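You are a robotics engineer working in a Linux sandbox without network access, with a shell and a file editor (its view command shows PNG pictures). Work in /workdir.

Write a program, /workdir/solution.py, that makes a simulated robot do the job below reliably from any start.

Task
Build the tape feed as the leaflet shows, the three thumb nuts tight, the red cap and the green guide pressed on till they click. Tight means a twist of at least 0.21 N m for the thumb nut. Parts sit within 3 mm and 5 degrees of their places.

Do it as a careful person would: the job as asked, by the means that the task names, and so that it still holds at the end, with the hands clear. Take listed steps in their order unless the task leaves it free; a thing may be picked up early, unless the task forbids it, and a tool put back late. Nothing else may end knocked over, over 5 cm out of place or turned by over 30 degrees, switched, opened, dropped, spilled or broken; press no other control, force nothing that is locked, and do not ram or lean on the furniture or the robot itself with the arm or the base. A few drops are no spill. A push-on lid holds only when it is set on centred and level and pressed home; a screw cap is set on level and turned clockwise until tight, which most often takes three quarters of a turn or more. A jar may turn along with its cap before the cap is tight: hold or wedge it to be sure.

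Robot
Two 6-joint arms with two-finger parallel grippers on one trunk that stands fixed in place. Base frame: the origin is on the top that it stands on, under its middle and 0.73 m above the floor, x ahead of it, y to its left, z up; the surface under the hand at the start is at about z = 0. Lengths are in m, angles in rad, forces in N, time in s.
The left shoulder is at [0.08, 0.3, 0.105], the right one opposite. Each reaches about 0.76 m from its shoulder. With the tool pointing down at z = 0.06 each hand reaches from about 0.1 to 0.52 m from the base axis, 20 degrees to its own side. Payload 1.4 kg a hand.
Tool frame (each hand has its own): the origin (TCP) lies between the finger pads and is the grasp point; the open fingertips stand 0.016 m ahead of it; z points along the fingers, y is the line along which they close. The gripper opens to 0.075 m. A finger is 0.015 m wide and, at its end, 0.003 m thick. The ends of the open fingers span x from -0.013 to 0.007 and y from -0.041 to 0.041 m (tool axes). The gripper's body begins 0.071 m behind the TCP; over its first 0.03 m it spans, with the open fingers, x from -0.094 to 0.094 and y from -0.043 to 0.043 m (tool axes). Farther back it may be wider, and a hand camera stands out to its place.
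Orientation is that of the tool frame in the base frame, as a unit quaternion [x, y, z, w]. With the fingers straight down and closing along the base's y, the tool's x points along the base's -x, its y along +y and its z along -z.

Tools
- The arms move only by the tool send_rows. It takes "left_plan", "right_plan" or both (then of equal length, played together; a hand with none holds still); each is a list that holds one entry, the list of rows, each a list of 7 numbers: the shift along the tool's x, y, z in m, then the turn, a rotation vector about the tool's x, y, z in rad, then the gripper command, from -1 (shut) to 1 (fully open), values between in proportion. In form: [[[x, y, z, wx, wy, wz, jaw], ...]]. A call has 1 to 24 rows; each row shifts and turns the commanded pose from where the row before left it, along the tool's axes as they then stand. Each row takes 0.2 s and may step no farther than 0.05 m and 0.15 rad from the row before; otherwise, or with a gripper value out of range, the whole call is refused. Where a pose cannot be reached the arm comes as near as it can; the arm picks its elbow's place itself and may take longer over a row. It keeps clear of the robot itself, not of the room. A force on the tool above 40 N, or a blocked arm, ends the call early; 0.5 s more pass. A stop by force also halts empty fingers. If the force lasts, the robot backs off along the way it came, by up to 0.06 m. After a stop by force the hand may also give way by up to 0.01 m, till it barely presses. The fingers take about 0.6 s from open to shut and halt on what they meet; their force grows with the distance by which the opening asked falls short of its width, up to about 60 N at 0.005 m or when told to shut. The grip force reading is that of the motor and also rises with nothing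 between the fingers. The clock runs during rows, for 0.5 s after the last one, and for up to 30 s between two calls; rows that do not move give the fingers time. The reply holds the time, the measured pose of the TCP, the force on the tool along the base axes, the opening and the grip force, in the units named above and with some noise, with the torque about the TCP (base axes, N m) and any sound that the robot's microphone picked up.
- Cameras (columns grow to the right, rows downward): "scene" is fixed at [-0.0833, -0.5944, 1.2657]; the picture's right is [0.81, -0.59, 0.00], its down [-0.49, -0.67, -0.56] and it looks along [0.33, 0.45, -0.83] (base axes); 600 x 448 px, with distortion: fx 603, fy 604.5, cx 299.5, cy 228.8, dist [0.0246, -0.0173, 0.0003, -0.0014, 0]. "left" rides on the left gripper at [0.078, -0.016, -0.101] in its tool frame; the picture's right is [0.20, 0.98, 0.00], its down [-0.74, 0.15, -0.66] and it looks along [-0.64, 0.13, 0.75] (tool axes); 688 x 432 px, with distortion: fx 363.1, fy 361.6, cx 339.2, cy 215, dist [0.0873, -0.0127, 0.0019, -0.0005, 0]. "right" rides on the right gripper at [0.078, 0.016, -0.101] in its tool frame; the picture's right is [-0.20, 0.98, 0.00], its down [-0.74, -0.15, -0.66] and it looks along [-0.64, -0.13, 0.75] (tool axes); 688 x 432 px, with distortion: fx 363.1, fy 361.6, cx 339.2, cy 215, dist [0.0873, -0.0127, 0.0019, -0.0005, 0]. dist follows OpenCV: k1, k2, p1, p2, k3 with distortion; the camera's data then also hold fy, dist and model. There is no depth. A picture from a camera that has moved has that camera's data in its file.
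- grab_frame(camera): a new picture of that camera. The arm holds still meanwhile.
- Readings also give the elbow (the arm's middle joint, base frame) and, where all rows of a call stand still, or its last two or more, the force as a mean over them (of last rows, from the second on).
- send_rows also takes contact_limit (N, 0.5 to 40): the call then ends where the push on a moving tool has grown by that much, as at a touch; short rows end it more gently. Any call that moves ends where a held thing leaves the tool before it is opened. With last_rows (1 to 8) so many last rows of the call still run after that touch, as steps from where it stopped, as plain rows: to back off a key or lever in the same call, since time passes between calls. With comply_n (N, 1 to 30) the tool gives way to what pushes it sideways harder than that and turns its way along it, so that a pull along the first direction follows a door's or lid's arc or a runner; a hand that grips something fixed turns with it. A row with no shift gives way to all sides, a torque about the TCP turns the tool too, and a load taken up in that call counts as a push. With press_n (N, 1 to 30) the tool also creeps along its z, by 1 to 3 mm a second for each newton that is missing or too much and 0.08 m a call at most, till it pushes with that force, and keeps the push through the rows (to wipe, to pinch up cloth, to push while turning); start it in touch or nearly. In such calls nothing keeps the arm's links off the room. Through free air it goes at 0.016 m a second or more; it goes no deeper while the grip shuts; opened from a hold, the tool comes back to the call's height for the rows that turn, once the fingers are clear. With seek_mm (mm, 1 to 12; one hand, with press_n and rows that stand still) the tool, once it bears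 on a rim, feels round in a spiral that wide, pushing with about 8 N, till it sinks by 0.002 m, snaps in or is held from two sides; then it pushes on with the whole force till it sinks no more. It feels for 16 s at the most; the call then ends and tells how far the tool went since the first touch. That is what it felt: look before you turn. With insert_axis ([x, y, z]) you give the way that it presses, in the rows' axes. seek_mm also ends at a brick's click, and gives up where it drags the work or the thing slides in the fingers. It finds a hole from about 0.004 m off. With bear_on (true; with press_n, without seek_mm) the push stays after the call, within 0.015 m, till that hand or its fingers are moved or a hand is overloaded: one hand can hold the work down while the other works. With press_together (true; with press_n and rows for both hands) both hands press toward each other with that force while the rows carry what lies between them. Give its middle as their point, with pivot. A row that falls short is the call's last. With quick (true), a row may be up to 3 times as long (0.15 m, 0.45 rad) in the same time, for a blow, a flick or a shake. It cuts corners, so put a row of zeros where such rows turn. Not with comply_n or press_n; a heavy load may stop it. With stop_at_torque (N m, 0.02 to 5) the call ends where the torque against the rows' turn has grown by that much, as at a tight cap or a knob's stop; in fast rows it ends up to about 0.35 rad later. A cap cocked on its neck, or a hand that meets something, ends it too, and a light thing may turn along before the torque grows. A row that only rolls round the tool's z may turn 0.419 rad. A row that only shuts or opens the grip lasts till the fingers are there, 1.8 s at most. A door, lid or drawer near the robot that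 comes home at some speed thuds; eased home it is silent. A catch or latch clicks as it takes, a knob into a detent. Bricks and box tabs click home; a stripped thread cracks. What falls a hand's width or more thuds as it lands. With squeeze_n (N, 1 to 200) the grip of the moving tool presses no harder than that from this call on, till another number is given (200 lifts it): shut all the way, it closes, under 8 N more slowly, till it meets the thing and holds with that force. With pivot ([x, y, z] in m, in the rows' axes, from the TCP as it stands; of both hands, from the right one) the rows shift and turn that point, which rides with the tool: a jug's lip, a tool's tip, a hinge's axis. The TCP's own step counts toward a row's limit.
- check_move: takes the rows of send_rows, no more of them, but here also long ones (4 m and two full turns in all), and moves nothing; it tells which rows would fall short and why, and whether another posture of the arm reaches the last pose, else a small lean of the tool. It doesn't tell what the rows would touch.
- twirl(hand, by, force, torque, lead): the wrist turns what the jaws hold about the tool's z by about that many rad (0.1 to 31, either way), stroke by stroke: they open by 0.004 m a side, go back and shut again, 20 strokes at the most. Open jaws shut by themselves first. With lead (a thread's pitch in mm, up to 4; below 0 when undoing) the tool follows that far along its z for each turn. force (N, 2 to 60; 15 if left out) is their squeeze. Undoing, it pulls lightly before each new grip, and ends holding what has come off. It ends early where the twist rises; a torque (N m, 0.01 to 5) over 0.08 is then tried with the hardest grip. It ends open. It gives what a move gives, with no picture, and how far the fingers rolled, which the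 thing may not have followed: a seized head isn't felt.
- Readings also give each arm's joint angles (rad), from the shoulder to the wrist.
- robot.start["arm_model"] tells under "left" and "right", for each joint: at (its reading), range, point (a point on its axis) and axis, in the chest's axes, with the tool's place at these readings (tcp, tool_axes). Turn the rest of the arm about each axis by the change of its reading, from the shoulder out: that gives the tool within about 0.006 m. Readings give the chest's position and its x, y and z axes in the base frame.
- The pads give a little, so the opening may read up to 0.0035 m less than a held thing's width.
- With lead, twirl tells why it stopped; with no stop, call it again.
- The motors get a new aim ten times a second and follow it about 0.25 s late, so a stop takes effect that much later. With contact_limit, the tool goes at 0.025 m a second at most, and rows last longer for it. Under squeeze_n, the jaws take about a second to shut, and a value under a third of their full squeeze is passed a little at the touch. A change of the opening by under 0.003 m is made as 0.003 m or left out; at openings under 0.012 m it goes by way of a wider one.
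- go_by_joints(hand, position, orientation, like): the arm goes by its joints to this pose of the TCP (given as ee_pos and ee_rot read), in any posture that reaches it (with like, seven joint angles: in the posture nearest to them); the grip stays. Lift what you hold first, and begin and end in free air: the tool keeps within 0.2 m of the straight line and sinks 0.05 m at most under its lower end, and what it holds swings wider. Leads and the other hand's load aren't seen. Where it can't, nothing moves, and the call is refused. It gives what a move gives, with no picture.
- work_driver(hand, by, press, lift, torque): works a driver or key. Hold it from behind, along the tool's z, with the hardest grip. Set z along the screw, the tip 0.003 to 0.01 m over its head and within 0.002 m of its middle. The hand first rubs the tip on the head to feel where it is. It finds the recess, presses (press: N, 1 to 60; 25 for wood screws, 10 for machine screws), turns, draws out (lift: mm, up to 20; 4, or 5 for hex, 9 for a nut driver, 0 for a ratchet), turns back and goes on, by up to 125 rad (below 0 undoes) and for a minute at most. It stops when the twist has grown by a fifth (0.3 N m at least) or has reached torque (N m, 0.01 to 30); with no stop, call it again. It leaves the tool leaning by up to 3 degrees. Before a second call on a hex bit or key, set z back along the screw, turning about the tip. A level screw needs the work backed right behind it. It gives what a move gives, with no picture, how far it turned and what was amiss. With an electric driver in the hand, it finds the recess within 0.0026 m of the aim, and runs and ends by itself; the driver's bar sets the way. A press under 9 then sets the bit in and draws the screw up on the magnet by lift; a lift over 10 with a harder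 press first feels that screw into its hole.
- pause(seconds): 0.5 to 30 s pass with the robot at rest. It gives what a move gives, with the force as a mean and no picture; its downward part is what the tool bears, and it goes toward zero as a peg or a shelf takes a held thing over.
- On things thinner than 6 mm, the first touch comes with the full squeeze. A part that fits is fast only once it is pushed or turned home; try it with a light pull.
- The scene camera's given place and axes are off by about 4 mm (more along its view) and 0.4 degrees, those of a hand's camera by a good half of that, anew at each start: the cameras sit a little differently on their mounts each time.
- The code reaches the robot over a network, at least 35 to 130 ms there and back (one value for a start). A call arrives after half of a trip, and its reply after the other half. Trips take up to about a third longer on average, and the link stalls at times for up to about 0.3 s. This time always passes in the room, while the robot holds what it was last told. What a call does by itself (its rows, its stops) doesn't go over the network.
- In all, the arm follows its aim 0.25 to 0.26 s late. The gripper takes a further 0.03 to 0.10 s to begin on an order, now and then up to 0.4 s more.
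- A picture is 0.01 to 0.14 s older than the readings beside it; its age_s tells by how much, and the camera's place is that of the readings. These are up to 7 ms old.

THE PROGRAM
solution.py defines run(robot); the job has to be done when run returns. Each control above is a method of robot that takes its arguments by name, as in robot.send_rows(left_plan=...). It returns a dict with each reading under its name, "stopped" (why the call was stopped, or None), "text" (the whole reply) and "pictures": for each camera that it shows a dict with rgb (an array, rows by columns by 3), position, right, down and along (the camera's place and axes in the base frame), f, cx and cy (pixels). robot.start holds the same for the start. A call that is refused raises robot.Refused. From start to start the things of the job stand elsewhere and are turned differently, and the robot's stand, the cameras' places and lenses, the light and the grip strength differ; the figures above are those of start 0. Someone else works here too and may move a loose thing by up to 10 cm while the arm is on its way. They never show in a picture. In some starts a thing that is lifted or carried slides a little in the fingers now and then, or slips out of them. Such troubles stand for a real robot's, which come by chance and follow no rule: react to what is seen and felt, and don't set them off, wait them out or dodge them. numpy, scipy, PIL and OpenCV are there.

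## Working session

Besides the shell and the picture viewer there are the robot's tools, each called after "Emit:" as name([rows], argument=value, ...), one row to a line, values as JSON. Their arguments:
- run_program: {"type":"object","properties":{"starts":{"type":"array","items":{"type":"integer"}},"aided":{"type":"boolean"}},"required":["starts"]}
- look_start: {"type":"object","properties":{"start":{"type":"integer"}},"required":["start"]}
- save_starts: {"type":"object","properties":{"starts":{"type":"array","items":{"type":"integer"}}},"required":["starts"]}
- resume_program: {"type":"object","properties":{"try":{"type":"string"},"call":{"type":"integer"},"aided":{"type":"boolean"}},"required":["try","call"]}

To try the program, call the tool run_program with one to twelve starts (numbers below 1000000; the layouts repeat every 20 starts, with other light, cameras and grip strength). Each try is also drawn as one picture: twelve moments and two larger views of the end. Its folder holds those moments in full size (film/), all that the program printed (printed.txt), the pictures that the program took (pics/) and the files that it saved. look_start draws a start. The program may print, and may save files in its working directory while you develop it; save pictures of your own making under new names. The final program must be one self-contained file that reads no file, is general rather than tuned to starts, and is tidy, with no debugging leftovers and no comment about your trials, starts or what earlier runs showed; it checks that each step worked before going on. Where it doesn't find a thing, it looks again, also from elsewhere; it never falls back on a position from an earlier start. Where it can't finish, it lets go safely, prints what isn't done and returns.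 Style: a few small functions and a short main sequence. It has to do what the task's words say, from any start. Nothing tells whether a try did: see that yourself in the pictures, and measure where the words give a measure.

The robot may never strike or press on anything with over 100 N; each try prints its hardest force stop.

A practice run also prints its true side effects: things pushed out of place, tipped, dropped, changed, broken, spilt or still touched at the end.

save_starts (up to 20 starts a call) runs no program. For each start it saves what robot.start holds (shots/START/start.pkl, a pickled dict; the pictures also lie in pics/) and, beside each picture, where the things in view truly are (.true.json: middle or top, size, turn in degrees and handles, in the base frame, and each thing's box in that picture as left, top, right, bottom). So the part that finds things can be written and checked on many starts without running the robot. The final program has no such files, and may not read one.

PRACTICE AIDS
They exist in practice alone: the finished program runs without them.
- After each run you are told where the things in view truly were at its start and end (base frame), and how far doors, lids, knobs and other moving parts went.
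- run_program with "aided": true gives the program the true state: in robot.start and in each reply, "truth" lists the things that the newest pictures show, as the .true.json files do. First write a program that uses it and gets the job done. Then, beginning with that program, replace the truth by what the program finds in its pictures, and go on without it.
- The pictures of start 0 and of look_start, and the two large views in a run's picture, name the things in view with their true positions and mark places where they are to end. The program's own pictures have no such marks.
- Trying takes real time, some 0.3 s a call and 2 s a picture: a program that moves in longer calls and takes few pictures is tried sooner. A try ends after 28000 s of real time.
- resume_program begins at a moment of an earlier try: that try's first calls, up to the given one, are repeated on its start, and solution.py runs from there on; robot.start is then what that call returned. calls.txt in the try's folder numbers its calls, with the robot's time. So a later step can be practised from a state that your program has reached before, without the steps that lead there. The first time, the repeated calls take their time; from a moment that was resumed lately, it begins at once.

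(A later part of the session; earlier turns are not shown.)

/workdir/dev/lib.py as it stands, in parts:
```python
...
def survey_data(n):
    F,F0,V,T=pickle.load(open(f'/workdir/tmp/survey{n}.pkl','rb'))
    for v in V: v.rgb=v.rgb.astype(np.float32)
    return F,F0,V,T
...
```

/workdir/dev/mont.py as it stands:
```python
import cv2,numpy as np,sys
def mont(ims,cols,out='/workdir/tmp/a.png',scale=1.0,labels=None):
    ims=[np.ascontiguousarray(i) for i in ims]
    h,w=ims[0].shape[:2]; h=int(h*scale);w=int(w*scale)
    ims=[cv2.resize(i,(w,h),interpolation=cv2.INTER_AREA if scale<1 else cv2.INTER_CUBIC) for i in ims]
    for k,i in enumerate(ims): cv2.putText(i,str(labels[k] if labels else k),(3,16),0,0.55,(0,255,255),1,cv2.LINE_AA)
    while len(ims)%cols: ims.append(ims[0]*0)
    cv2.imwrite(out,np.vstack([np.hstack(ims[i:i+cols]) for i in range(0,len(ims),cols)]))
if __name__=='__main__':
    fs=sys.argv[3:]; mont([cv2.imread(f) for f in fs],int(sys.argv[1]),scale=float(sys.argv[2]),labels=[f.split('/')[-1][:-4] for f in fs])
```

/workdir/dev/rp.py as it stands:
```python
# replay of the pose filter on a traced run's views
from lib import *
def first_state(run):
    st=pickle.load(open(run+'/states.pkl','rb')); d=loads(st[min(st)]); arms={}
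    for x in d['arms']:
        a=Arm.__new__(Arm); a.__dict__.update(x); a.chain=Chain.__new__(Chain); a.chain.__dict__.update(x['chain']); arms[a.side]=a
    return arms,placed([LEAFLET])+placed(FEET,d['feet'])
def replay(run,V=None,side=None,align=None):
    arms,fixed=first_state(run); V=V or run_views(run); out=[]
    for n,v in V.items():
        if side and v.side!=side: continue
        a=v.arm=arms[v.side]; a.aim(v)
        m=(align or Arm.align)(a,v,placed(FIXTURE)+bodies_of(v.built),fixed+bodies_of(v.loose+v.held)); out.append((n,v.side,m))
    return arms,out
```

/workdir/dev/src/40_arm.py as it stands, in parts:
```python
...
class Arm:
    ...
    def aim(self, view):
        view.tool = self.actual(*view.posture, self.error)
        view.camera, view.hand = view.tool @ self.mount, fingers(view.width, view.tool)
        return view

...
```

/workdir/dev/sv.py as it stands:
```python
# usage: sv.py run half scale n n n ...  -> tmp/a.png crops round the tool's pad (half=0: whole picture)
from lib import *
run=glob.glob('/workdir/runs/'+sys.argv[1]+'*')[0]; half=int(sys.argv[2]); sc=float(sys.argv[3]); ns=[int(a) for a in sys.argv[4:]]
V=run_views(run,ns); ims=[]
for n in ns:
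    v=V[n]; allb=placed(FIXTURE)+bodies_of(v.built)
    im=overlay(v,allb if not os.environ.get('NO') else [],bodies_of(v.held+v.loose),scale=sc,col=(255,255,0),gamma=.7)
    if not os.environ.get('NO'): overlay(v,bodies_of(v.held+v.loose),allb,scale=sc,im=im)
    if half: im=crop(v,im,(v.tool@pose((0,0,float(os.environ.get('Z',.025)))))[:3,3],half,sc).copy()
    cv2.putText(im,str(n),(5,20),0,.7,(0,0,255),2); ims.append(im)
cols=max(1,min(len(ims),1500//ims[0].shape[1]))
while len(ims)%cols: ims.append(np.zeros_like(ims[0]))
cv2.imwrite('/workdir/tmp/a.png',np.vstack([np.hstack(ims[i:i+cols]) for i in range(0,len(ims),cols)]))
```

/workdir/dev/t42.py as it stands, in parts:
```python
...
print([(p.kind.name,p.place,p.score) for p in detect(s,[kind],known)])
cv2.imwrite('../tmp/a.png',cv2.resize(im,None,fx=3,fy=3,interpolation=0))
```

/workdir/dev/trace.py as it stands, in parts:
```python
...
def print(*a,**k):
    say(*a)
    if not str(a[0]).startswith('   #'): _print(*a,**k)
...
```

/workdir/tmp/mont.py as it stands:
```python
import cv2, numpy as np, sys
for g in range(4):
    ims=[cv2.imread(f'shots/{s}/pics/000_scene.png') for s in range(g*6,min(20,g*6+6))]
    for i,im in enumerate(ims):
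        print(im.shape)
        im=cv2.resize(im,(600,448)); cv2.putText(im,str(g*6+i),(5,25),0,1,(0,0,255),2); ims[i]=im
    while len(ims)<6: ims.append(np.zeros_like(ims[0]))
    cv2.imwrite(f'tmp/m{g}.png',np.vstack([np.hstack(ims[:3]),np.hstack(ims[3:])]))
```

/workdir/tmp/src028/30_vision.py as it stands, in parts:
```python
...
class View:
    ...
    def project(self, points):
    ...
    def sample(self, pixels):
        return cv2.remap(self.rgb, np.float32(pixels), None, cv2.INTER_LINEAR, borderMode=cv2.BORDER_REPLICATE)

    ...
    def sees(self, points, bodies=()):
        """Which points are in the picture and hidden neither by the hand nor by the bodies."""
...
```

```bash
cd /workdir; awk '/ sleeve cost/{f=1} / bridge cost/{f=0} f' runs/029_start131/log.txt | grep -v -E "align|settle" | cut -c1-200; grep -A12 "DROP thumb" runs/029_start131/log.txt | grep -v -E "align|settle" | tail -12| cut -c1-200;  grep -B3 -A8 "guide does not" runs/029_start137/log.txt | grep -v -E "settle" | cut -c1-200; python3 dev/t47.py 029 2>/dev/null | cut -c1-200;  grep -h "gripped" runs/029_*/log.txt | sed 's/.*\[//; s/\]//' | python3 -c "
import sys,numpy as np
a=np.array([[float(x) for x in l.split()] for l in sys.stdin]); print(len(a),a.mean(0).round(2),a.std(0).round(2),np.sort(a[:,2])[:8],np.sort(a[:,2])[-8:])"
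```

```text
#344 t684 wall772 sleeve cost 1.2 right at [ 151. -236.] yaw -15 lean 30 lift 0.0 op 32 sl 0.69 | at [ 0. 22.] yaw 60 lean 30 lift 1.4 op 23 sl 0.51  
  close: moved [-2.1 -0.4 -0.3] score 0.88 lift 0.0 op 32 est-true [-0.8 -0.9 -0.3] tilt 0/0
  #353 gripped: w 13.8 hold-nominal [-1.   0.3 -2.8]
  #357 DROP sleeve from 40 [ 151.3 -236.4   34. ]
Trying anew: test drop of the sleeve.
Trying anew: the sleeve is not in the fingers.
#359 t711 wall794 sleeve cost 1.7 right at [ -55. -332.] yaw -0 lean 30 lift 0.0 op 32 sl 0.58 | at [ 0. 22.] yaw 60 lean 30 lift 1.4 op 23 sl 0.50  
  close: moved [0.7 0.1 0.2] score 0.83 lift 0.0 op 32 est-true [ 0.4 -0.5  0.3] tilt 0/0
  #365 gripped: w 14.8 hold-nominal [ 0.5 -0.   1.5]
     in hand [-0.1 -0.  -0.3] [-0.   0.8  0. ] sup 0.87 est-true [0.3 0.2 0.7] tilt 1/0
  #372 lower to 49.0 [-0.3 -0.3 -5. ] F [1.3, 2.0, -0.4] w 14.8
     in hand [-0.2 -0.1 -0.1] [-0.1  0.9  0.1] sup 0.91 est-true [ 1.   0.2 -0.2] tilt 0/0
  #374 lower to 1.4 [ 1.8 -0.2 -1.8] F [0.9, 0.8, -0.5] w 14.8
  #377 seat [ 0.3 -0.2  0.4] lean 0.2 sup 0.88 est-true [ 0.3 -0.2  0.4] tilt 0/0
#378 t747 wall835 sleeve cost 3.3 left at [200. 607.] yaw 45 lean 53 lift 0.0 op 32 sl 0.51 | at [   0. -118.] yaw -30 lean 52 lift 0.0 op 23 sl 0.63  
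Trying anew: the sleeve does not lie as expected.
  #384 PEER [200. 607.   0.] 0
  #385 PEER [-36.9  67.   28.5] 0
  #389 PEER [100. 450.   0.] 0
#392 t785 wall875 sleeve cost 3.0 left at [157. 602.] yaw 15 lean 45 lift 0.0 op 32 sl 0.29 | at [   0. -118.] yaw -30 lean 45 lift 0.0 op 23 sl 0.77  
Trying anew: the sleeve does not lie as expected.
  #395 PEER [156.8 602.    0. ] 35
  #398 PEER [-36.9  67.   28.5] 35
#402 t813 wall904 sleeve cost 2.3 left at [ 31. 610.] yaw 90 lean 30 lift 0.0 op 32 sl 0.42 | at [   0. -118.] yaw -30 lean 30 lift 0.0 op 23 sl 0.98  
Trying anew: the sleeve does not lie as expected.
  #406 PEER [ 30.6 609.9   0. ] 20
  #409 PEER [-36.9  67.   28.5] 20
#413 t841 wall933 sleeve cost 2.4 left at [ 42. 605.] yaw -60 lean 30 lift 0.0 op 32 sl 0.21 | at [   0. -118.] yaw -165 lean 30 lift 0.0 op 23 sl 0.23  
Trying anew: the sleeve does not lie as expected.
  #416 PEER [ 42.2 605.4   0. ] 0
  #419 PEER [-36.9  67.   28.5] 0
  #423 PEER [100. 450.   0.] 0
#426 t878 wall971 sleeve cost 3.6 left at [153. 603.] yaw 75 lean 45 lift 0.0 op 32 sl 0.36 | at [   0. -118.] yaw -30 lean 45 lift 0.0 op 23 sl 0.77  
Trying anew: the sleeve does not lie as expected.
  #429 PEER [152.6 602.7   0. ] 35
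  #432 PEER [-36.9  67.   28.5] 35
  #436 PEER [100. 450.   0.] 35
  #439 PEER [100. 300.   0.] 35
  #442 PEER [-130.  450.    0.] 35
  #445 PEER [-130.  300.    0.] 35
  #448 PEER [100. 150.   0.] 35
  #451 PEER [-130.  150.    0.] 35
  #455 PEER [100.  -0.   0.] 35
  #458 PEER [-130.   -0.    0.] 35
  #461 PEER [   0. -118.   40.] 35
  #464 seat NONE
#464 t977 wall1095 sleeve cost 8.3 right at [ 121. -194.] yaw 154 lean 15 lift 0.1 op 32 sl 0.09 | at [-130. -200.] yaw -60 lean 15 lift 0.0 op 23 sl 0.29 SPARE 
  close: moved [ 0.4 -0.4  0. ] score 0.92 lift 0.1 op 32 est-true [ 0.2 -0.5  0.9] tilt 90/90
  #475 gripped: w 14.0 hold-nominal [ 0.  -1.  -0.8]
  #479 DROP sleeve from 64 [ 121.2 -194.5   16.9]
Trying anew: test drop of the sleeve.
Trying anew: the sleeve is not in the fingers.
  #481 PEER [ 109.8 -186.     9.2] 0
#484 t1038 wall1151 sleeve cost 8.9 right at [ 119. -190.] yaw -25 lean 15 lift 1.0 op 32 sl 0.38 | at [ -50. -220.] yaw 30 lean 15 lift 0.9 op 23 sl 0.80 SPARE 
  close: moved [-0.4  1.2 -0.2] score 0.83 lift 1.3 op 32 est-true [ 0.4 -0.3  0.8] tilt 90/90
  #491 gripped: w 14.3 hold-nominal [-0.  -3.2  0.4]
     in hand [-0.8  0.1 -1.1] [0.1 0.6 0.5] sup 0.88 est-true [-0.2  0.   0.1] tilt 90/91
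  #497 lower to 0.9 [-0.8 -0.8  0.4] F [-1.3, -1.9, -0.4] w 14.3
#499 t1082 wall1191 sleeve cost 2.5 right at [ -50. -220.] yaw 30 lean 52 lift 2.1 op 32 sl 0.28 | at [   0. -118.] yaw -60 lean 38 lift 0.0 op 23 sl 0.44  
  close: moved [0. 0. 0.] score 0.54 lift 2.1 op 32 est-true [1.  0.  1.1] tilt 90/90
  #505 gripped: w 13.8 hold-nominal [-0.  -2.6 -2.1]
     in hand [ 0.4  0.  -1.3] [ 0.1 -0.3  0.1] sup 0.73 est-true [ 0.1 -0.9  0.3] tilt 179/1
  #512 lower to 49.0 [-1.4 -0.4  0.8] F [-1.7, -0.9, 0.8] w 13.8
     in hand [ 0.4  0.1 -1.4] [ 0.1 -0.2  0.1] sup 0.75 est-true [ 0.1 -0.7  0.8] tilt 180/0
  #514 lower to 0.0 [ 0.8 -0.3  0.8] F [-0.3, 0.7, 1.3] w 13.8
  #517 seat [-0.  -0.3  3.5] lean 0.6 sup 0.93 est-true [-0.  -0.3  3.5] tilt 1/0
  #518 PEER [   0. -118.   40.] 10
  #521 seat [-0.   0.1 -0. ] lean 0.5 sup 0.90 est-true [-0.   0.1 -0. ] tilt 0/0
  close: moved [ 0.4  0.8 -0.3] score 0.87 lift 0.0 op 45 est-true [ 0.1 -0.2  0.5] tilt 0/0
  #584 gripped: w 27.6 hold-nominal [ 0.   0.  -2.9]
     in hand [-2.2  0.   0.4] [0.2 3.  0. ] sup 0.85 est-true [0.3 0.4 0.1] tilt 3/0
--
  #693 DROP thumb nut from 25 [ 161.9 -139.6   16.3]
Trying anew: test drop of the thumb nut.
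     in hand [-4.   0.   8.7] [ -0.2 -14.9  -0.1] sup 0.70 est-true [-0.2 -0.4 -0.2] tilt 15/8
     in hand [-0.5  0.1  0.9] [-0.2  0.  -0.1] sup 0.92 est-true [-0.6 -1.  -2.2] tilt 1/6
  #702 lower to 0.0 [-0.8  0.9 -0.5] F [-2.3, 1.9, -0.4] w 27.0
#704 t1564 wall1807 thumb nut cost 5.3 right at [ 150. -120.] yaw 45 lean 23 lift 0.0 op 45 sl 0.31 | at [-170. -240.] yaw -0 lean 23 lift 0.0 op 36 sl 0.64 SPARE 
  close: moved [ 0.8  0.8 -0.1] score 1.00 lift 0.0 op 45 est-true [-0.2 -1.2  0.1] tilt 0/0
  #714 gripped: w 27.3 hold-nominal [1.4 1.4 2. ]
  #810 seat [ 0.3 -0.  -0.1] lean 0.8 sup 0.77 est-true [ 0.3 -0.  -0.1] tilt 1/0
#811 t1810 wall2062 green guide cost 10.4 right at [  50. -426.] yaw -50 lean 22 lift 4.9 op 42 sl 0.13 | at [ -50. -220.] yaw -90 lean 23 lift 0.0 op 33 sl 0.15 SPARE 
  #817 align [ 0.3 -0.2  1.1  2.5  3.  -1.1] sup 1.00 len 132
Trying anew: the green guide does not lie as expected.
#817 t1828 wall2079 red cap cost 1.6 right at [ -22. -403.] yaw -120 lean 15 lift 0.0 op 32 sl 0.31 | at [-11. -48.] yaw -60 lean 15 lift 0.0 op 23 sl 0.27  
  #820 align [-0.5  0.7 -0.8 -2.6 -0.5  0.6] sup 1.00 len 132
  close: moved [-0.9  0.4  0.1] score 0.86 lift 0.0 op 32 true?
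  #823 gripped: w 14.4 hold-nominal [0.3 0.4 0.9]
  #827 DROP red cap from 48 [ -22.8 -402.7   17.6]
Trying anew: test drop of the red cap.
Trying anew: the red cap is not in the fingers.
29_start122  | l z +0.0 sd 1.5 min -4.8 lag [0.2 9.4 6.3 6.  nan nan] | r z -0.4 sd 1.4 min -3.2 lag [-1.5  4.5  6.3  4.8  nan  nan]
29_start126  | l z -1.3 sd 1.7 min -5.5 lag [0.8 7.7 3.8 4.8 nan nan] | r z -0.6 sd 1.1 min -3.6 lag [5.5 2.2 5.5 2.8 nan nan]
29_start131  | l z -0.7 sd 1.8 min -4.5 lag [-6.  16.9  6.3  5.4  nan  nan] | r z -0.8 sd 2.3 min -7.1 lag [-6.9 10.9  8.3  8.3  nan  nan]
29_start137  | l z -0.8 sd 1.2 min -3.0 lag [-0.3  3.   6.8  6.   nan  nan] | r z -0.3 sd 1.5 min -5.3 lag [2.6 5.2 6.5 7.2 nan nan]
132 [ 0.18 -0.25  0.02] [0.52 1.22 1.97] [-3.5 -3.5 -3.  -2.9 -2.9 -2.8 -2.7 -2.6] [2.5 2.9 3.9 7.3 7.5 7.8 7.8 8.2]
```

```bash
cd /workdir/dev; export OMP_NUM_THREADS=1 OPENBLAS_NUM_THREADS=1; python3 sv.py 029_start131 0 1 392 395 402 406; cat t48.py; python3 t48.py 029_start131 sleeve | head -30
```

```text
from rp import *
run=glob.glob('/workdir/runs/'+sys.argv[1]+'*')[0]; last=None
for b in pickle.load(open(run+'/views.pkl','rb')):
    d=loads(b); s=[tuple((P[:3,3]*1000).round().astype(int).tolist()) for k,P in d['loose'] if k.name==sys.argv[2]]
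    key=sorted(tuple(np.array(x)//15) for x in s)
    if key!=last: print(d['n'],d['side'],s); last=key
34 right [(-56, -332, 28), (150, -237, 34)]
234 left [(151, -236, 34), (-56, -332, 28), (200, 607, 19)]
269 right [(151, -236, 34), (-56, -332, 28), (200, 607, 19), (-37, 67, 29)]
350 right [(-55, -332, 28), (149, -238, 34), (-37, 67, 29), (200, 607, 19)]
362 right [(-55, -332, 28), (-37, 67, 29), (200, 607, 19)]
369 right [(-37, 67, 29), (200, 607, 19)]
385 left [(-37, 67, 29)]
395 left [(157, 602, 19), (-37, 67, 29)]
398 left [(-37, 67, 29)]
406 left [(31, 610, 19), (-37, 67, 29)]
409 left [(-37, 67, 29)]
416 left [(42, 605, 19), (-37, 67, 29)]
419 left [(-37, 67, 29)]
429 left [(153, 603, 19), (-37, 67, 29)]
432 left [(-37, 67, 29)]
471 right [(121, -194, 17), (-37, 67, 28)]
484 right [(-37, 67, 28)]
487 right [(119, -190, 17)]
495 right []
502 right [(-50, -220, 17)]
510 right []
```

View /workdir/tmp/a.png

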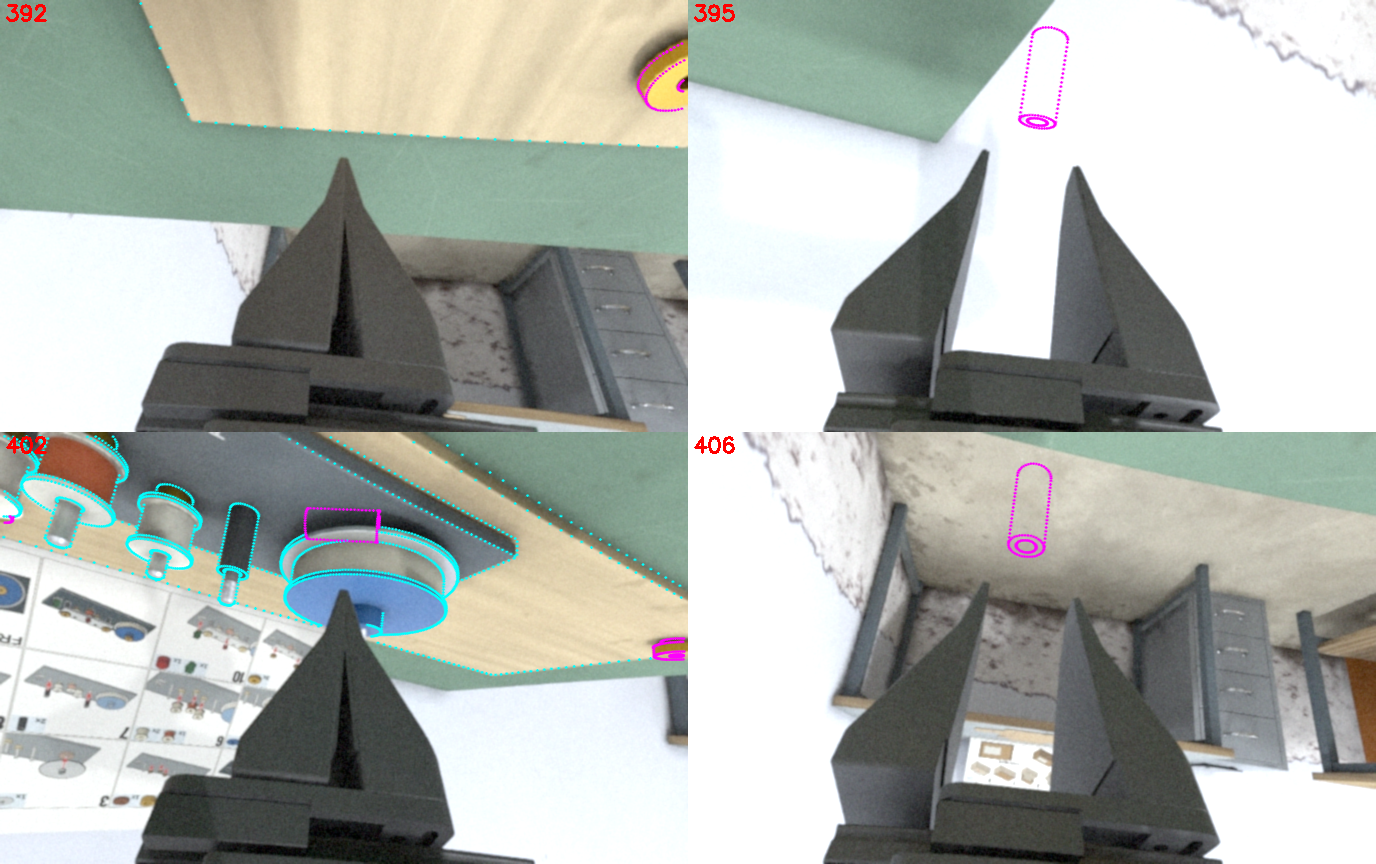

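```bash
cd /workdir/dev; export OMP_NUM_THREADS=1 OPENBLAS_NUM_THREADS=1; cat > t52.py <<'E'
from lib import *
ims=[]
for n in (20,21,22,23,26,27,29,34):
    F,F0,V,T=survey_data(n)
    xs,ys=np.arange(-.45,.5,.004),np.arange(-.85,.85,.004); P=np.stack([*np.meshgrid(xs,ys,indexing='ij'),np.zeros((len(xs),len(ys)))],-1).reshape(-1,3)
    acc=np.zeros((len(P),3)); best=np.full(len(P),9.)
    for v in V:
        v.arm.aim(v); s=v.sees(P); d=norm(P-v.camera[:3,3],axis=1); m=s&(d<best)
        px=v.project(P).reshape(len(xs),len(ys),2); c=v.sample(px).reshape(-1,3); acc[m]=c[m]; best[m]=d[m]
    im=np.clip(acc,0,255).astype(np.uint8).reshape(len(xs),len(ys),3)[::-1,::-1,::-1].copy()
    f=lambda x,y:(int((ys[-1]-y)/.004),int((xs[-1]-x)/.004))
    cv2.rectangle(im,f(-.23,-.6),f(.33,.6),(0,0,255),1); cv2.putText(im,'%d %.3f %.3f'%(n,*F[:2,3]),(5,15),0,.5,(255,0,255),1); ims.append(im)
cv2.imwrite('../tmp/a.png',np.vstack([np.hstack(ims[i:i+3]+[ims[0]*0]*(3-len(ims[i:i+3]))) for i in range(0,len(ims),3)]))
E
python3 t52.py
```

```text
(no output)
```

View /workdir/tmp/a.png

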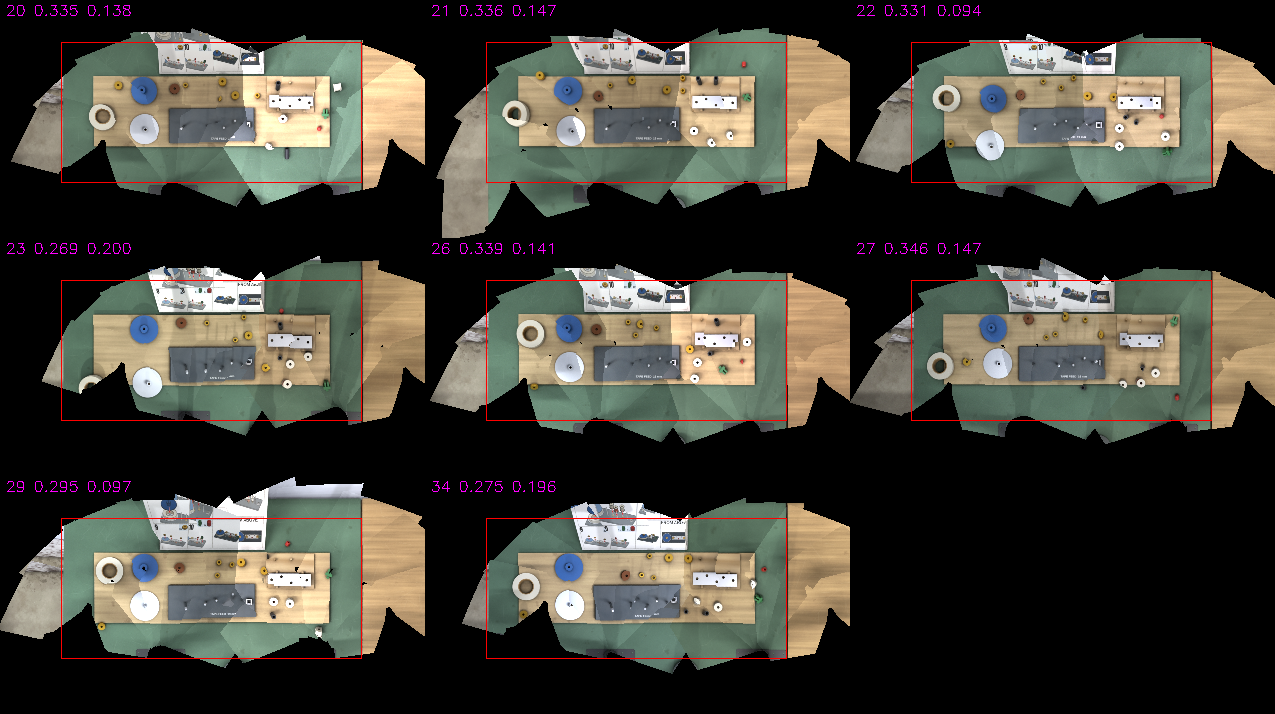

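```bash
cd /workdir; ls; wc -l dev/src/*.py; cat dev/src/00_head.py dev/src/10_geom.py dev/src/20_shapes.py
```

```text
dev
pics
runs
shots
solution.py
start0
tmp
   13 dev/src/00_head.py
  164 dev/src/10_geom.py
  114 dev/src/20_shapes.py
  126 dev/src/30_vision.py
  280 dev/src/40_arm.py
   44 dev/src/50_find.py
  142 dev/src/55_parts.py
  100 dev/src/60_bench.py
  151 dev/src/70_plan.py
  346 dev/src/80_skills.py
   83 dev/src/90_main.py
 1563 total
"""Builds the tape feed with two arms, guided by the hand cameras."""
import itertools
from contextlib import suppress
from copy import deepcopy
from dataclasses import dataclass, replace

import cv2
import numpy as np
from numpy.linalg import norm
from scipy.optimize import least_squares
from scipy.spatial import ConvexHull
from scipy.spatial.transform import Rotation

# ---------------------------------------------------------------- poses and solids

MM = 0.001
DEG = np.pi / 180
EYE = np.eye(4)


def pose(place=(0, 0, 0), turn=(0, 0, 0)):
    """4 x 4 pose from a place and a rotation vector or matrix."""
    out = np.eye(4)
    turn = np.asarray(turn, float)
    out[:3, :3] = turn if turn.ndim == 2 else cv2.Rodrigues(turn)[0]
    out[:3, 3] = place
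    return out


def inv(a):
    return pose(-a[:3, 3] @ a[:3, :3], a[:3, :3].T)


def step(twist):
    return pose(twist[:3], twist[3:])


def twist(a, b):
    """Shift and turn, in the axes of a, that lead from a to b."""
    d = inv(a) @ b
    return np.r_[d[:3, 3], Rotation.from_matrix(d[:3, :3]).as_rotvec()]


def unit(vectors):
    return vectors / (norm(vectors, axis=-1, keepdims=True) + 1e-12)


def carry(a, points):
    return points @ a[:3, :3].T + a[:3, 3]


def raised(a, height):
    return pose((0, 0, height)) @ a


def pointing(place, yaw, tilt):
    """Tool pose with the fingers down, swung by tilt towards the heading yaw."""
    return pose(place, (0, 0, yaw)) @ pose(turn=(0, np.pi - tilt, 0))


def lean(a):
    """Angle between the z axis of a pose and the vertical."""
    return np.arccos(np.clip(a[2, 2], -1, 1))


class Solid:
    """Convex body given by its corners in mm, with sample points along its edges."""

    def __init__(self, corners, holes=(), rounded=False, bore=0):
        self.corners, self.bore, self.hue = np.array(corners, float) * MM, bore * MM, (np.nan, np.nan)
        hull = ConvexHull(self.corners)
        self.planes = np.unique(hull.equations.round(7), axis=0)
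        self.middle = (self.corners.min(0) + self.corners.max(0)) / 2
        self.radius = norm(self.corners - self.middle, axis=1).max()
        rows = []
        for i, others in enumerate(hull.neighbors):
            for k, j in enumerate(others):
                one, two = hull.equations[[i, j], :3]
                if i < j and one @ two < 0.9999:
                    a, b = self.corners[np.delete(hull.simplices[i], k)]
                    n = int(np.ceil(norm(b - a) / max(2 * MM, self.radius / 50)))
                    crease = one @ two < 0.5 and not rounded
                    rows += [np.r_[a + (b - a) * (m + 0.5) / n, (b - a) / n, one, two, crease] for m in range(n)]
        for x, y, z, radius, side in holes:
            rim = np.array(circle(radius, z, (x, y))) * MM
            rows += [np.r_[(a + b) / 2, b - a, 0, 0, side, 0, 0, side, 1]
                     for a, b in zip(rim, np.roll(rim, 1, 0))]
        self.edges = np.array(rows)

    def outline(self, eye):
        """Rows (point, piece of edge) of the contours and creases that face the eye."""
        ray = eye - self.edges[:, :3]
        one = (ray * self.edges[:, 6:9]).sum(1) > 0
        two = (ray * self.edges[:, 9:12]).sum(1) > 0
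        return self.edges[(one != two) | (one & (self.edges[:, 12] > 0)), :6]

    def distance(self, points):
        return (points @ self.planes[:, :3].T + self.planes[:, 3]).max(1)

    def skin(self, spacing):
        """Points all over the surface."""
        low, high = self.corners.min(0), self.corners.max(0)
        grid = np.array(list(itertools.product(*(np.arange(a, b + spacing, spacing) for a, b in zip(low, high)))))
        sides = grid @ self.planes[:, :3].T + self.planes[:, 3]
        grid = (grid - sides.max(1)[:, None] * self.planes[sides.argmax(1), :3])[np.abs(sides.max(1)) < spacing / 2]
        points = np.vstack([self.corners, self.edges[:, :3], grid[self.distance(grid) < 1e-6]])
        return points[np.unique(np.rint(points / spacing * 1.5), axis=0, return_index=True)[1]]

    def hides(self, points, eye, margin):
        """Which points lie behind the solid, grown by margin, as seen from the eye."""
        a = points @ self.planes[:, :3].T + self.planes[:, 3] - margin
        b = self.planes[:, :3] @ eye + self.planes[:, 3] - margin
        cut = a / np.where(a == b, 1e-12, a - b)
        enters = np.where(a > 0, np.where(b > 0, np.inf, cut), 0).max(1)
        return enters < np.where((a <= 0) & (b > 0), cut, 1).min(1)


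def circle(radius, z, at=(0, 0), sides=40):
    angles = np.arange(sides) * 2 * np.pi / sides
    radius /= np.cos(np.pi / sides)
    return [(at[0] + radius * np.cos(a), at[1] + radius * np.sin(a), z) for a in angles]


def disc(radius, foot, top, bore=0, chamfer=0, at=(0, 0), faces=(1, -1)):
    rims = circle(radius, foot, at) + circle(radius - chamfer, top, at)
    if chamfer:
        rims += circle(radius, top - chamfer, at)
    return Solid(rims, [(*at, top if s > 0 else foot, bore, s) for s in faces if bore], bore=bore)


def box(xs, ys, zs, holes=()):
    return Solid(list(itertools.product(xs, ys, zs)), holes)


def joined(*solids):
    """Solids of one colour, without the edges along which they meet."""
    for solid, other in itertools.permutations(solids, 2):
        solid.edges = solid.edges[other.distance(solid.edges[:, :3]) > 0.1 * MM]
    return list(solids)


def placed(solids, where=EYE):
    return [(solid, where) for solid in solids]


class Terrain:
    """Height map, in cells of 1 mm, of some bodies and of another terrain under them."""
    HALF = np.array([500, 750])

    def __init__(self, bodies, under=None):
        self.maps = {0: under.maps[0].copy() if under else np.zeros(2 * self.HALF, np.float32)}
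        for solid, where in bodies:
            corners = self.cells(carry(where, solid.corners))
            window = tuple(slice(a, b + 1) for a, b in zip(corners.min(0), corners.max(0)))
            points = (np.moveaxis(np.mgrid[window], 0, -1) - self.HALF) * MM
            planes = solid.planes @ inv(where)
            up = planes[:, 2] > -1e-6
            levels = -(points @ planes[:, :2].T + planes[:, 3]) / np.where(up, np.maximum(planes[:, 2], 1e-6), planes[:, 2])
            top, foot = levels[..., up].min(2), levels[..., ~up].max(2)
            solid_there = (top > foot) & (norm(carry(inv(where), np.dstack([points, top]))[..., :2], axis=2) >= solid.bore)
            self.maps[0][window] = np.maximum(self.maps[0][window], top * solid_there)

    def cells(self, points):
        return np.clip(np.rint(points[..., :2] / MM).astype(int) + self.HALF, 0, 2 * self.HALF - 1)

    def height(self, points, margin=0):
        """The greatest height within margin mm of each point."""
        if margin not in self.maps:
            self.maps[margin] = cv2.dilate(self.maps[0], cv2.getStructuringElement(cv2.MORPH_ELLIPSE, (2 * margin + 1,) * 2))
        cells = self.cells(points)
        return self.maps[margin][cells[..., 0], cells[..., 1]]

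    def headroom(self, points, margin=0):
        """How far the points may sink before they touch."""
        return (points[:, 2] - self.height(points, margin)).min()



# ---------------------------------------------------------------- the work and the hand, in mm

# Colours as log(red / green), log(blue / green) and log brightness against the wood.
PAINTS = {"wood": (0.13, -0.25, 0), "table": (-0.23, -0.15, -0.42), "plate": (-0.07, 0.07, -0.47),
          "light": (0, 0, 0.3), "black": (0, 0.03, -1.0), "blue": (-0.45, 0.47, -0.5), "brass": (0.23, -0.95, -0.4),
          "brown": (0.47, -0.35, -0.75), "rust": (0.8, -0.36, -0.8), "red": (0.98, -0.02, -0.5), "green": (-0.46, -0.34, -0.4)}
SHADED = {"wood": (0.19, -0.33, -0.7), "table": (-0.26, -0.18, -0.9), "light": (0, -0.06, -0.2)}

# All poses are given in the frame of the base plate, which lies on the table under the plate's middle.
DECK = 21
BOARD = box((-84.5, 190), (-470, 470), (0, 9.2))
PLATE = box((-64.8, 64.8), (-171.5, 171.5), (9.2, DECK))
BOARD.hue, PLATE.hue = PAINTS["wood"][:2], PAINTS["plate"][:2]
SOCKET = box((-10.3, 10.3), (-162.3, -141.7), (DECK, 32.6))
PINS = {"spindle": (0, 108, 80.3), "far pillar": (0, 22, 77), "near pillar": (0, -118, 77),
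        "far pin": (11, -13, 69.9), "middle pin": (-11, -48, 75.8), "near pin": (11, -83, 69.9)}
FIXTURE = [BOARD, PLATE, SOCKET, *(disc(3.97, DECK, z, chamfer=1.3, at=(x, y)) for x, y, z in PINS.values())]
STAND = [box((50, 186), (-410, -220), (9.2, 15)), *(box((52, 118), (y - 4, y + 4), (15, 25)) for y in (-260, -370)),
         *(disc(3.5, 15, 33, at=(160, y)) for y in (-255, -315))]
LEAFLET = Solid([(x, y, z) for x, z in ((199, 0), (348, 272), (400, 0)) for y in (-211, 211)])
# In the robot's own frame: the camera's pole and the feet of the arms.
FEET = [disc(55, 0, 500), *(solid for y in (-300, 300) for solid in
                            (box((10, 110), (y - 115, y + 115), (0, 10)), disc(40, 0, 350, at=(60, y))))]

# Cross sections of a finger in the tool's frame: z, back and front x, inner and outer y.
SECTIONS = [(16, -1.9, 6.1, 0, 2.5), (14, -7.1, 6.1, 0, 3.2), (-11.3, -29.4, 6.1, 0.8, 7.6),
            (-53.2, -67.7, 6.1, 3.9, 25.1), (-58, -100, 8, 3, 29), (-75, -100, 8, 3, 29)]
FINGERS = {side: joined(*(Solid([(x, side * y, z) for z, *rest in pair for x in rest[:2] for y in rest[2:]], rounded=True)
                          for pair in zip(SECTIONS, SECTIONS[1:]))) for side in (1, -1)}
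PALM = [box((-94, 10), (-50, 50), (-101, -71)), disc(34, -210, -101, at=(-44, 0)),
        Solid([(x, y, z) for x, z in ((-10, -101), (-10, -150), (87, -92), (101, -108), (75, -140)) for y in (-35, 35)])]
WRIST = box((-140, -44), (-32, 32), (-200, -132))       # the motor there does not roll with the hand
PAD = pose((0, 0, 0.01))


def fingers(width, tool=EYE, sections=5):
    return [(solid, tool @ pose((0, side * width / 2, 0))) for side in (1, -1) for solid in FINGERS[side][:sections]]


def spins(count, tilt=0.0, span=2 * np.pi):
    return [pose(turn=(0, 0, yaw)) @ pose(turn=(tilt, 0, 0)) for yaw in np.arange(count) * span / count]


@dataclass(eq=False)
class Kind:
    """A sort of part. Its solids stand on z = 0; a part's pose is that of its middle."""
    name: str
    solids: list
    paints: tuple       # its colours, the main one first
    rests: list         # the attitudes in which it can lie on level ground
    alike: list         # turns that leave it the same
    width: float        # between the fingers, in mm
    pinch: tuple        # x and z of the point between the pads, which close along x, in mm
    count: int = 1
    squeeze: float = 55     # N

    def __post_init__(self):
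        self.height = max(solid.corners[:, 2].max() for solid in self.solids)
        self.foot = pose((0, 0, -self.height / 2))
        for solid in self.solids[:2] if len(self.paints) > 1 else self.solids:
            solid.hue = PAINTS[self.paints[0]][:2]
        self.skin = carry(self.foot, np.vstack([solid.skin(max(3 * MM, solid.radius / 12)) for solid in self.solids]))
        self.radius = norm(self.skin, axis=1).max()
        self.alike = np.array(self.alike)
        pinch = np.array([self.pinch[0], 0, self.pinch[1]]) * MM
        self.grasps = {(side, n): self.foot @ pointing(pinch, side * np.pi / 2, n * 7.5 * DEG) @ inv(PAD)
                       for side in ((1, -1) if pinch[0] or len(self.alike) == 1 else (1,)) for n in range(-20, 21)}


UPRIGHT, UPENDED, LYING = [EYE], spins(1, np.pi), spins(12, np.pi / 2)
ROUND = spins(24)
ROD = dict(rests=UPRIGHT + LYING[:6], alike=ROUND + spins(24, np.pi))
ROLLER_SOLIDS = [disc(14.95, 24, 26, 4.45, faces=[1]), disc(14.95, 0, 2, 4.45, faces=[-1]), disc(12.45, 2, 24)]
ROLLER_SOLIDS[2].edges = joined(*map(deepcopy, ROLLER_SOLIDS))[2].edges

SPACER = Kind("spacer", [disc(8.88, 0, 10, 4.45)], ("brass",), **ROD, width=18, pinch=(0, 8), count=3)
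RING = Kind("brake ring", [disc(19, 0, 10, 4.45)], ("brown",), **ROD, width=38, pinch=(0, 8), squeeze=30)
PLATTER = Kind("platter", joined(disc(7.8, 3, 19, 4.45, faces=[1]), disc(58, 0, 3)), ("light",), UPRIGHT, ROUND, 16, (0, 12))
REEL = Kind("reel", [disc(50, 0, 19, 28)], ("light",), UPRIGHT, ROD["alike"], 24, (38, 13), squeeze=30)
COVER = Kind("cover", joined(disc(12.9, 15, 29, 4.2, faces=[1]), disc(52, 12.5, 15), disc(24, 0, 12.5)), ("blue",),
             UPRIGHT, ROUND, 26, (0, 23.5))
ROLLER = Kind("guide roller", ROLLER_SOLIDS, ("light", "rust"), **ROD, width=30, pinch=(0, 23), count=2)
RUBBER = replace(ROLLER, name="rubber roller", count=1)
SLEEVE = Kind("sleeve", [disc(7.9, 0, 38, 4.45)], ("black",), **ROD, width=16, pinch=(0, 30), count=2)
BRIDGE = Kind("bridge", [box((-22, 22), (-84, 84), (0, 8), [(x, y + 48, 8, 4.5, 1) for x, y, _ in list(PINS.values())[1:]])],
              ("light",), spins(24), UPRIGHT, 44, (0, 7.5))
NUT = Kind("thumb nut", joined(disc(14.45, 5, 14, 4.2, faces=[1]), disc(9, 0, 5, 4.2, faces=[-1])), ("brass",),
           UPRIGHT + UPENDED + LYING, ROUND, 29, (0, 11), count=3)
CAP = Kind("red cap", [disc(7.8, 0, 16, 4, chamfer=3, faces=[-1])], ("red", "rust"),
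           UPRIGHT + UPENDED + LYING + spins(12, 0.75 * np.pi), ROUND, 16, (0, 9))
GUIDE = Kind("green guide", joined(box((-13, 13), (-9, 9), (10, 20)), box((-5, 5), (-5, 5), (0, 10)),
                                   *(box(xs, (-8.5, 8.5), (20, 36)) for xs in ((2.2, 7.8), (-7.8, -2.2)))), ("green",),
             spins(18, np.pi / 2), spins(2), 26, (0, 17))
KINDS = [PLATTER, BRIDGE, REEL, ROLLER, COVER, RING, NUT, SPACER, CAP, GUIDE, SLEEVE]
FAST = (NUT, CAP, GUIDE)        # these are screwed or pressed on


@dataclass(eq=False)
class Part:
    kind: Kind
    pose: np.ndarray
    score: float = 0
    mounted: bool = False       # on its pin or in its socket, but not yet home

    @property
    def bodies(self):
        return placed(self.kind.solids, self.pose @ self.kind.foot)

    @property
    def place(self):
        return self.pose[:3, 3]
```

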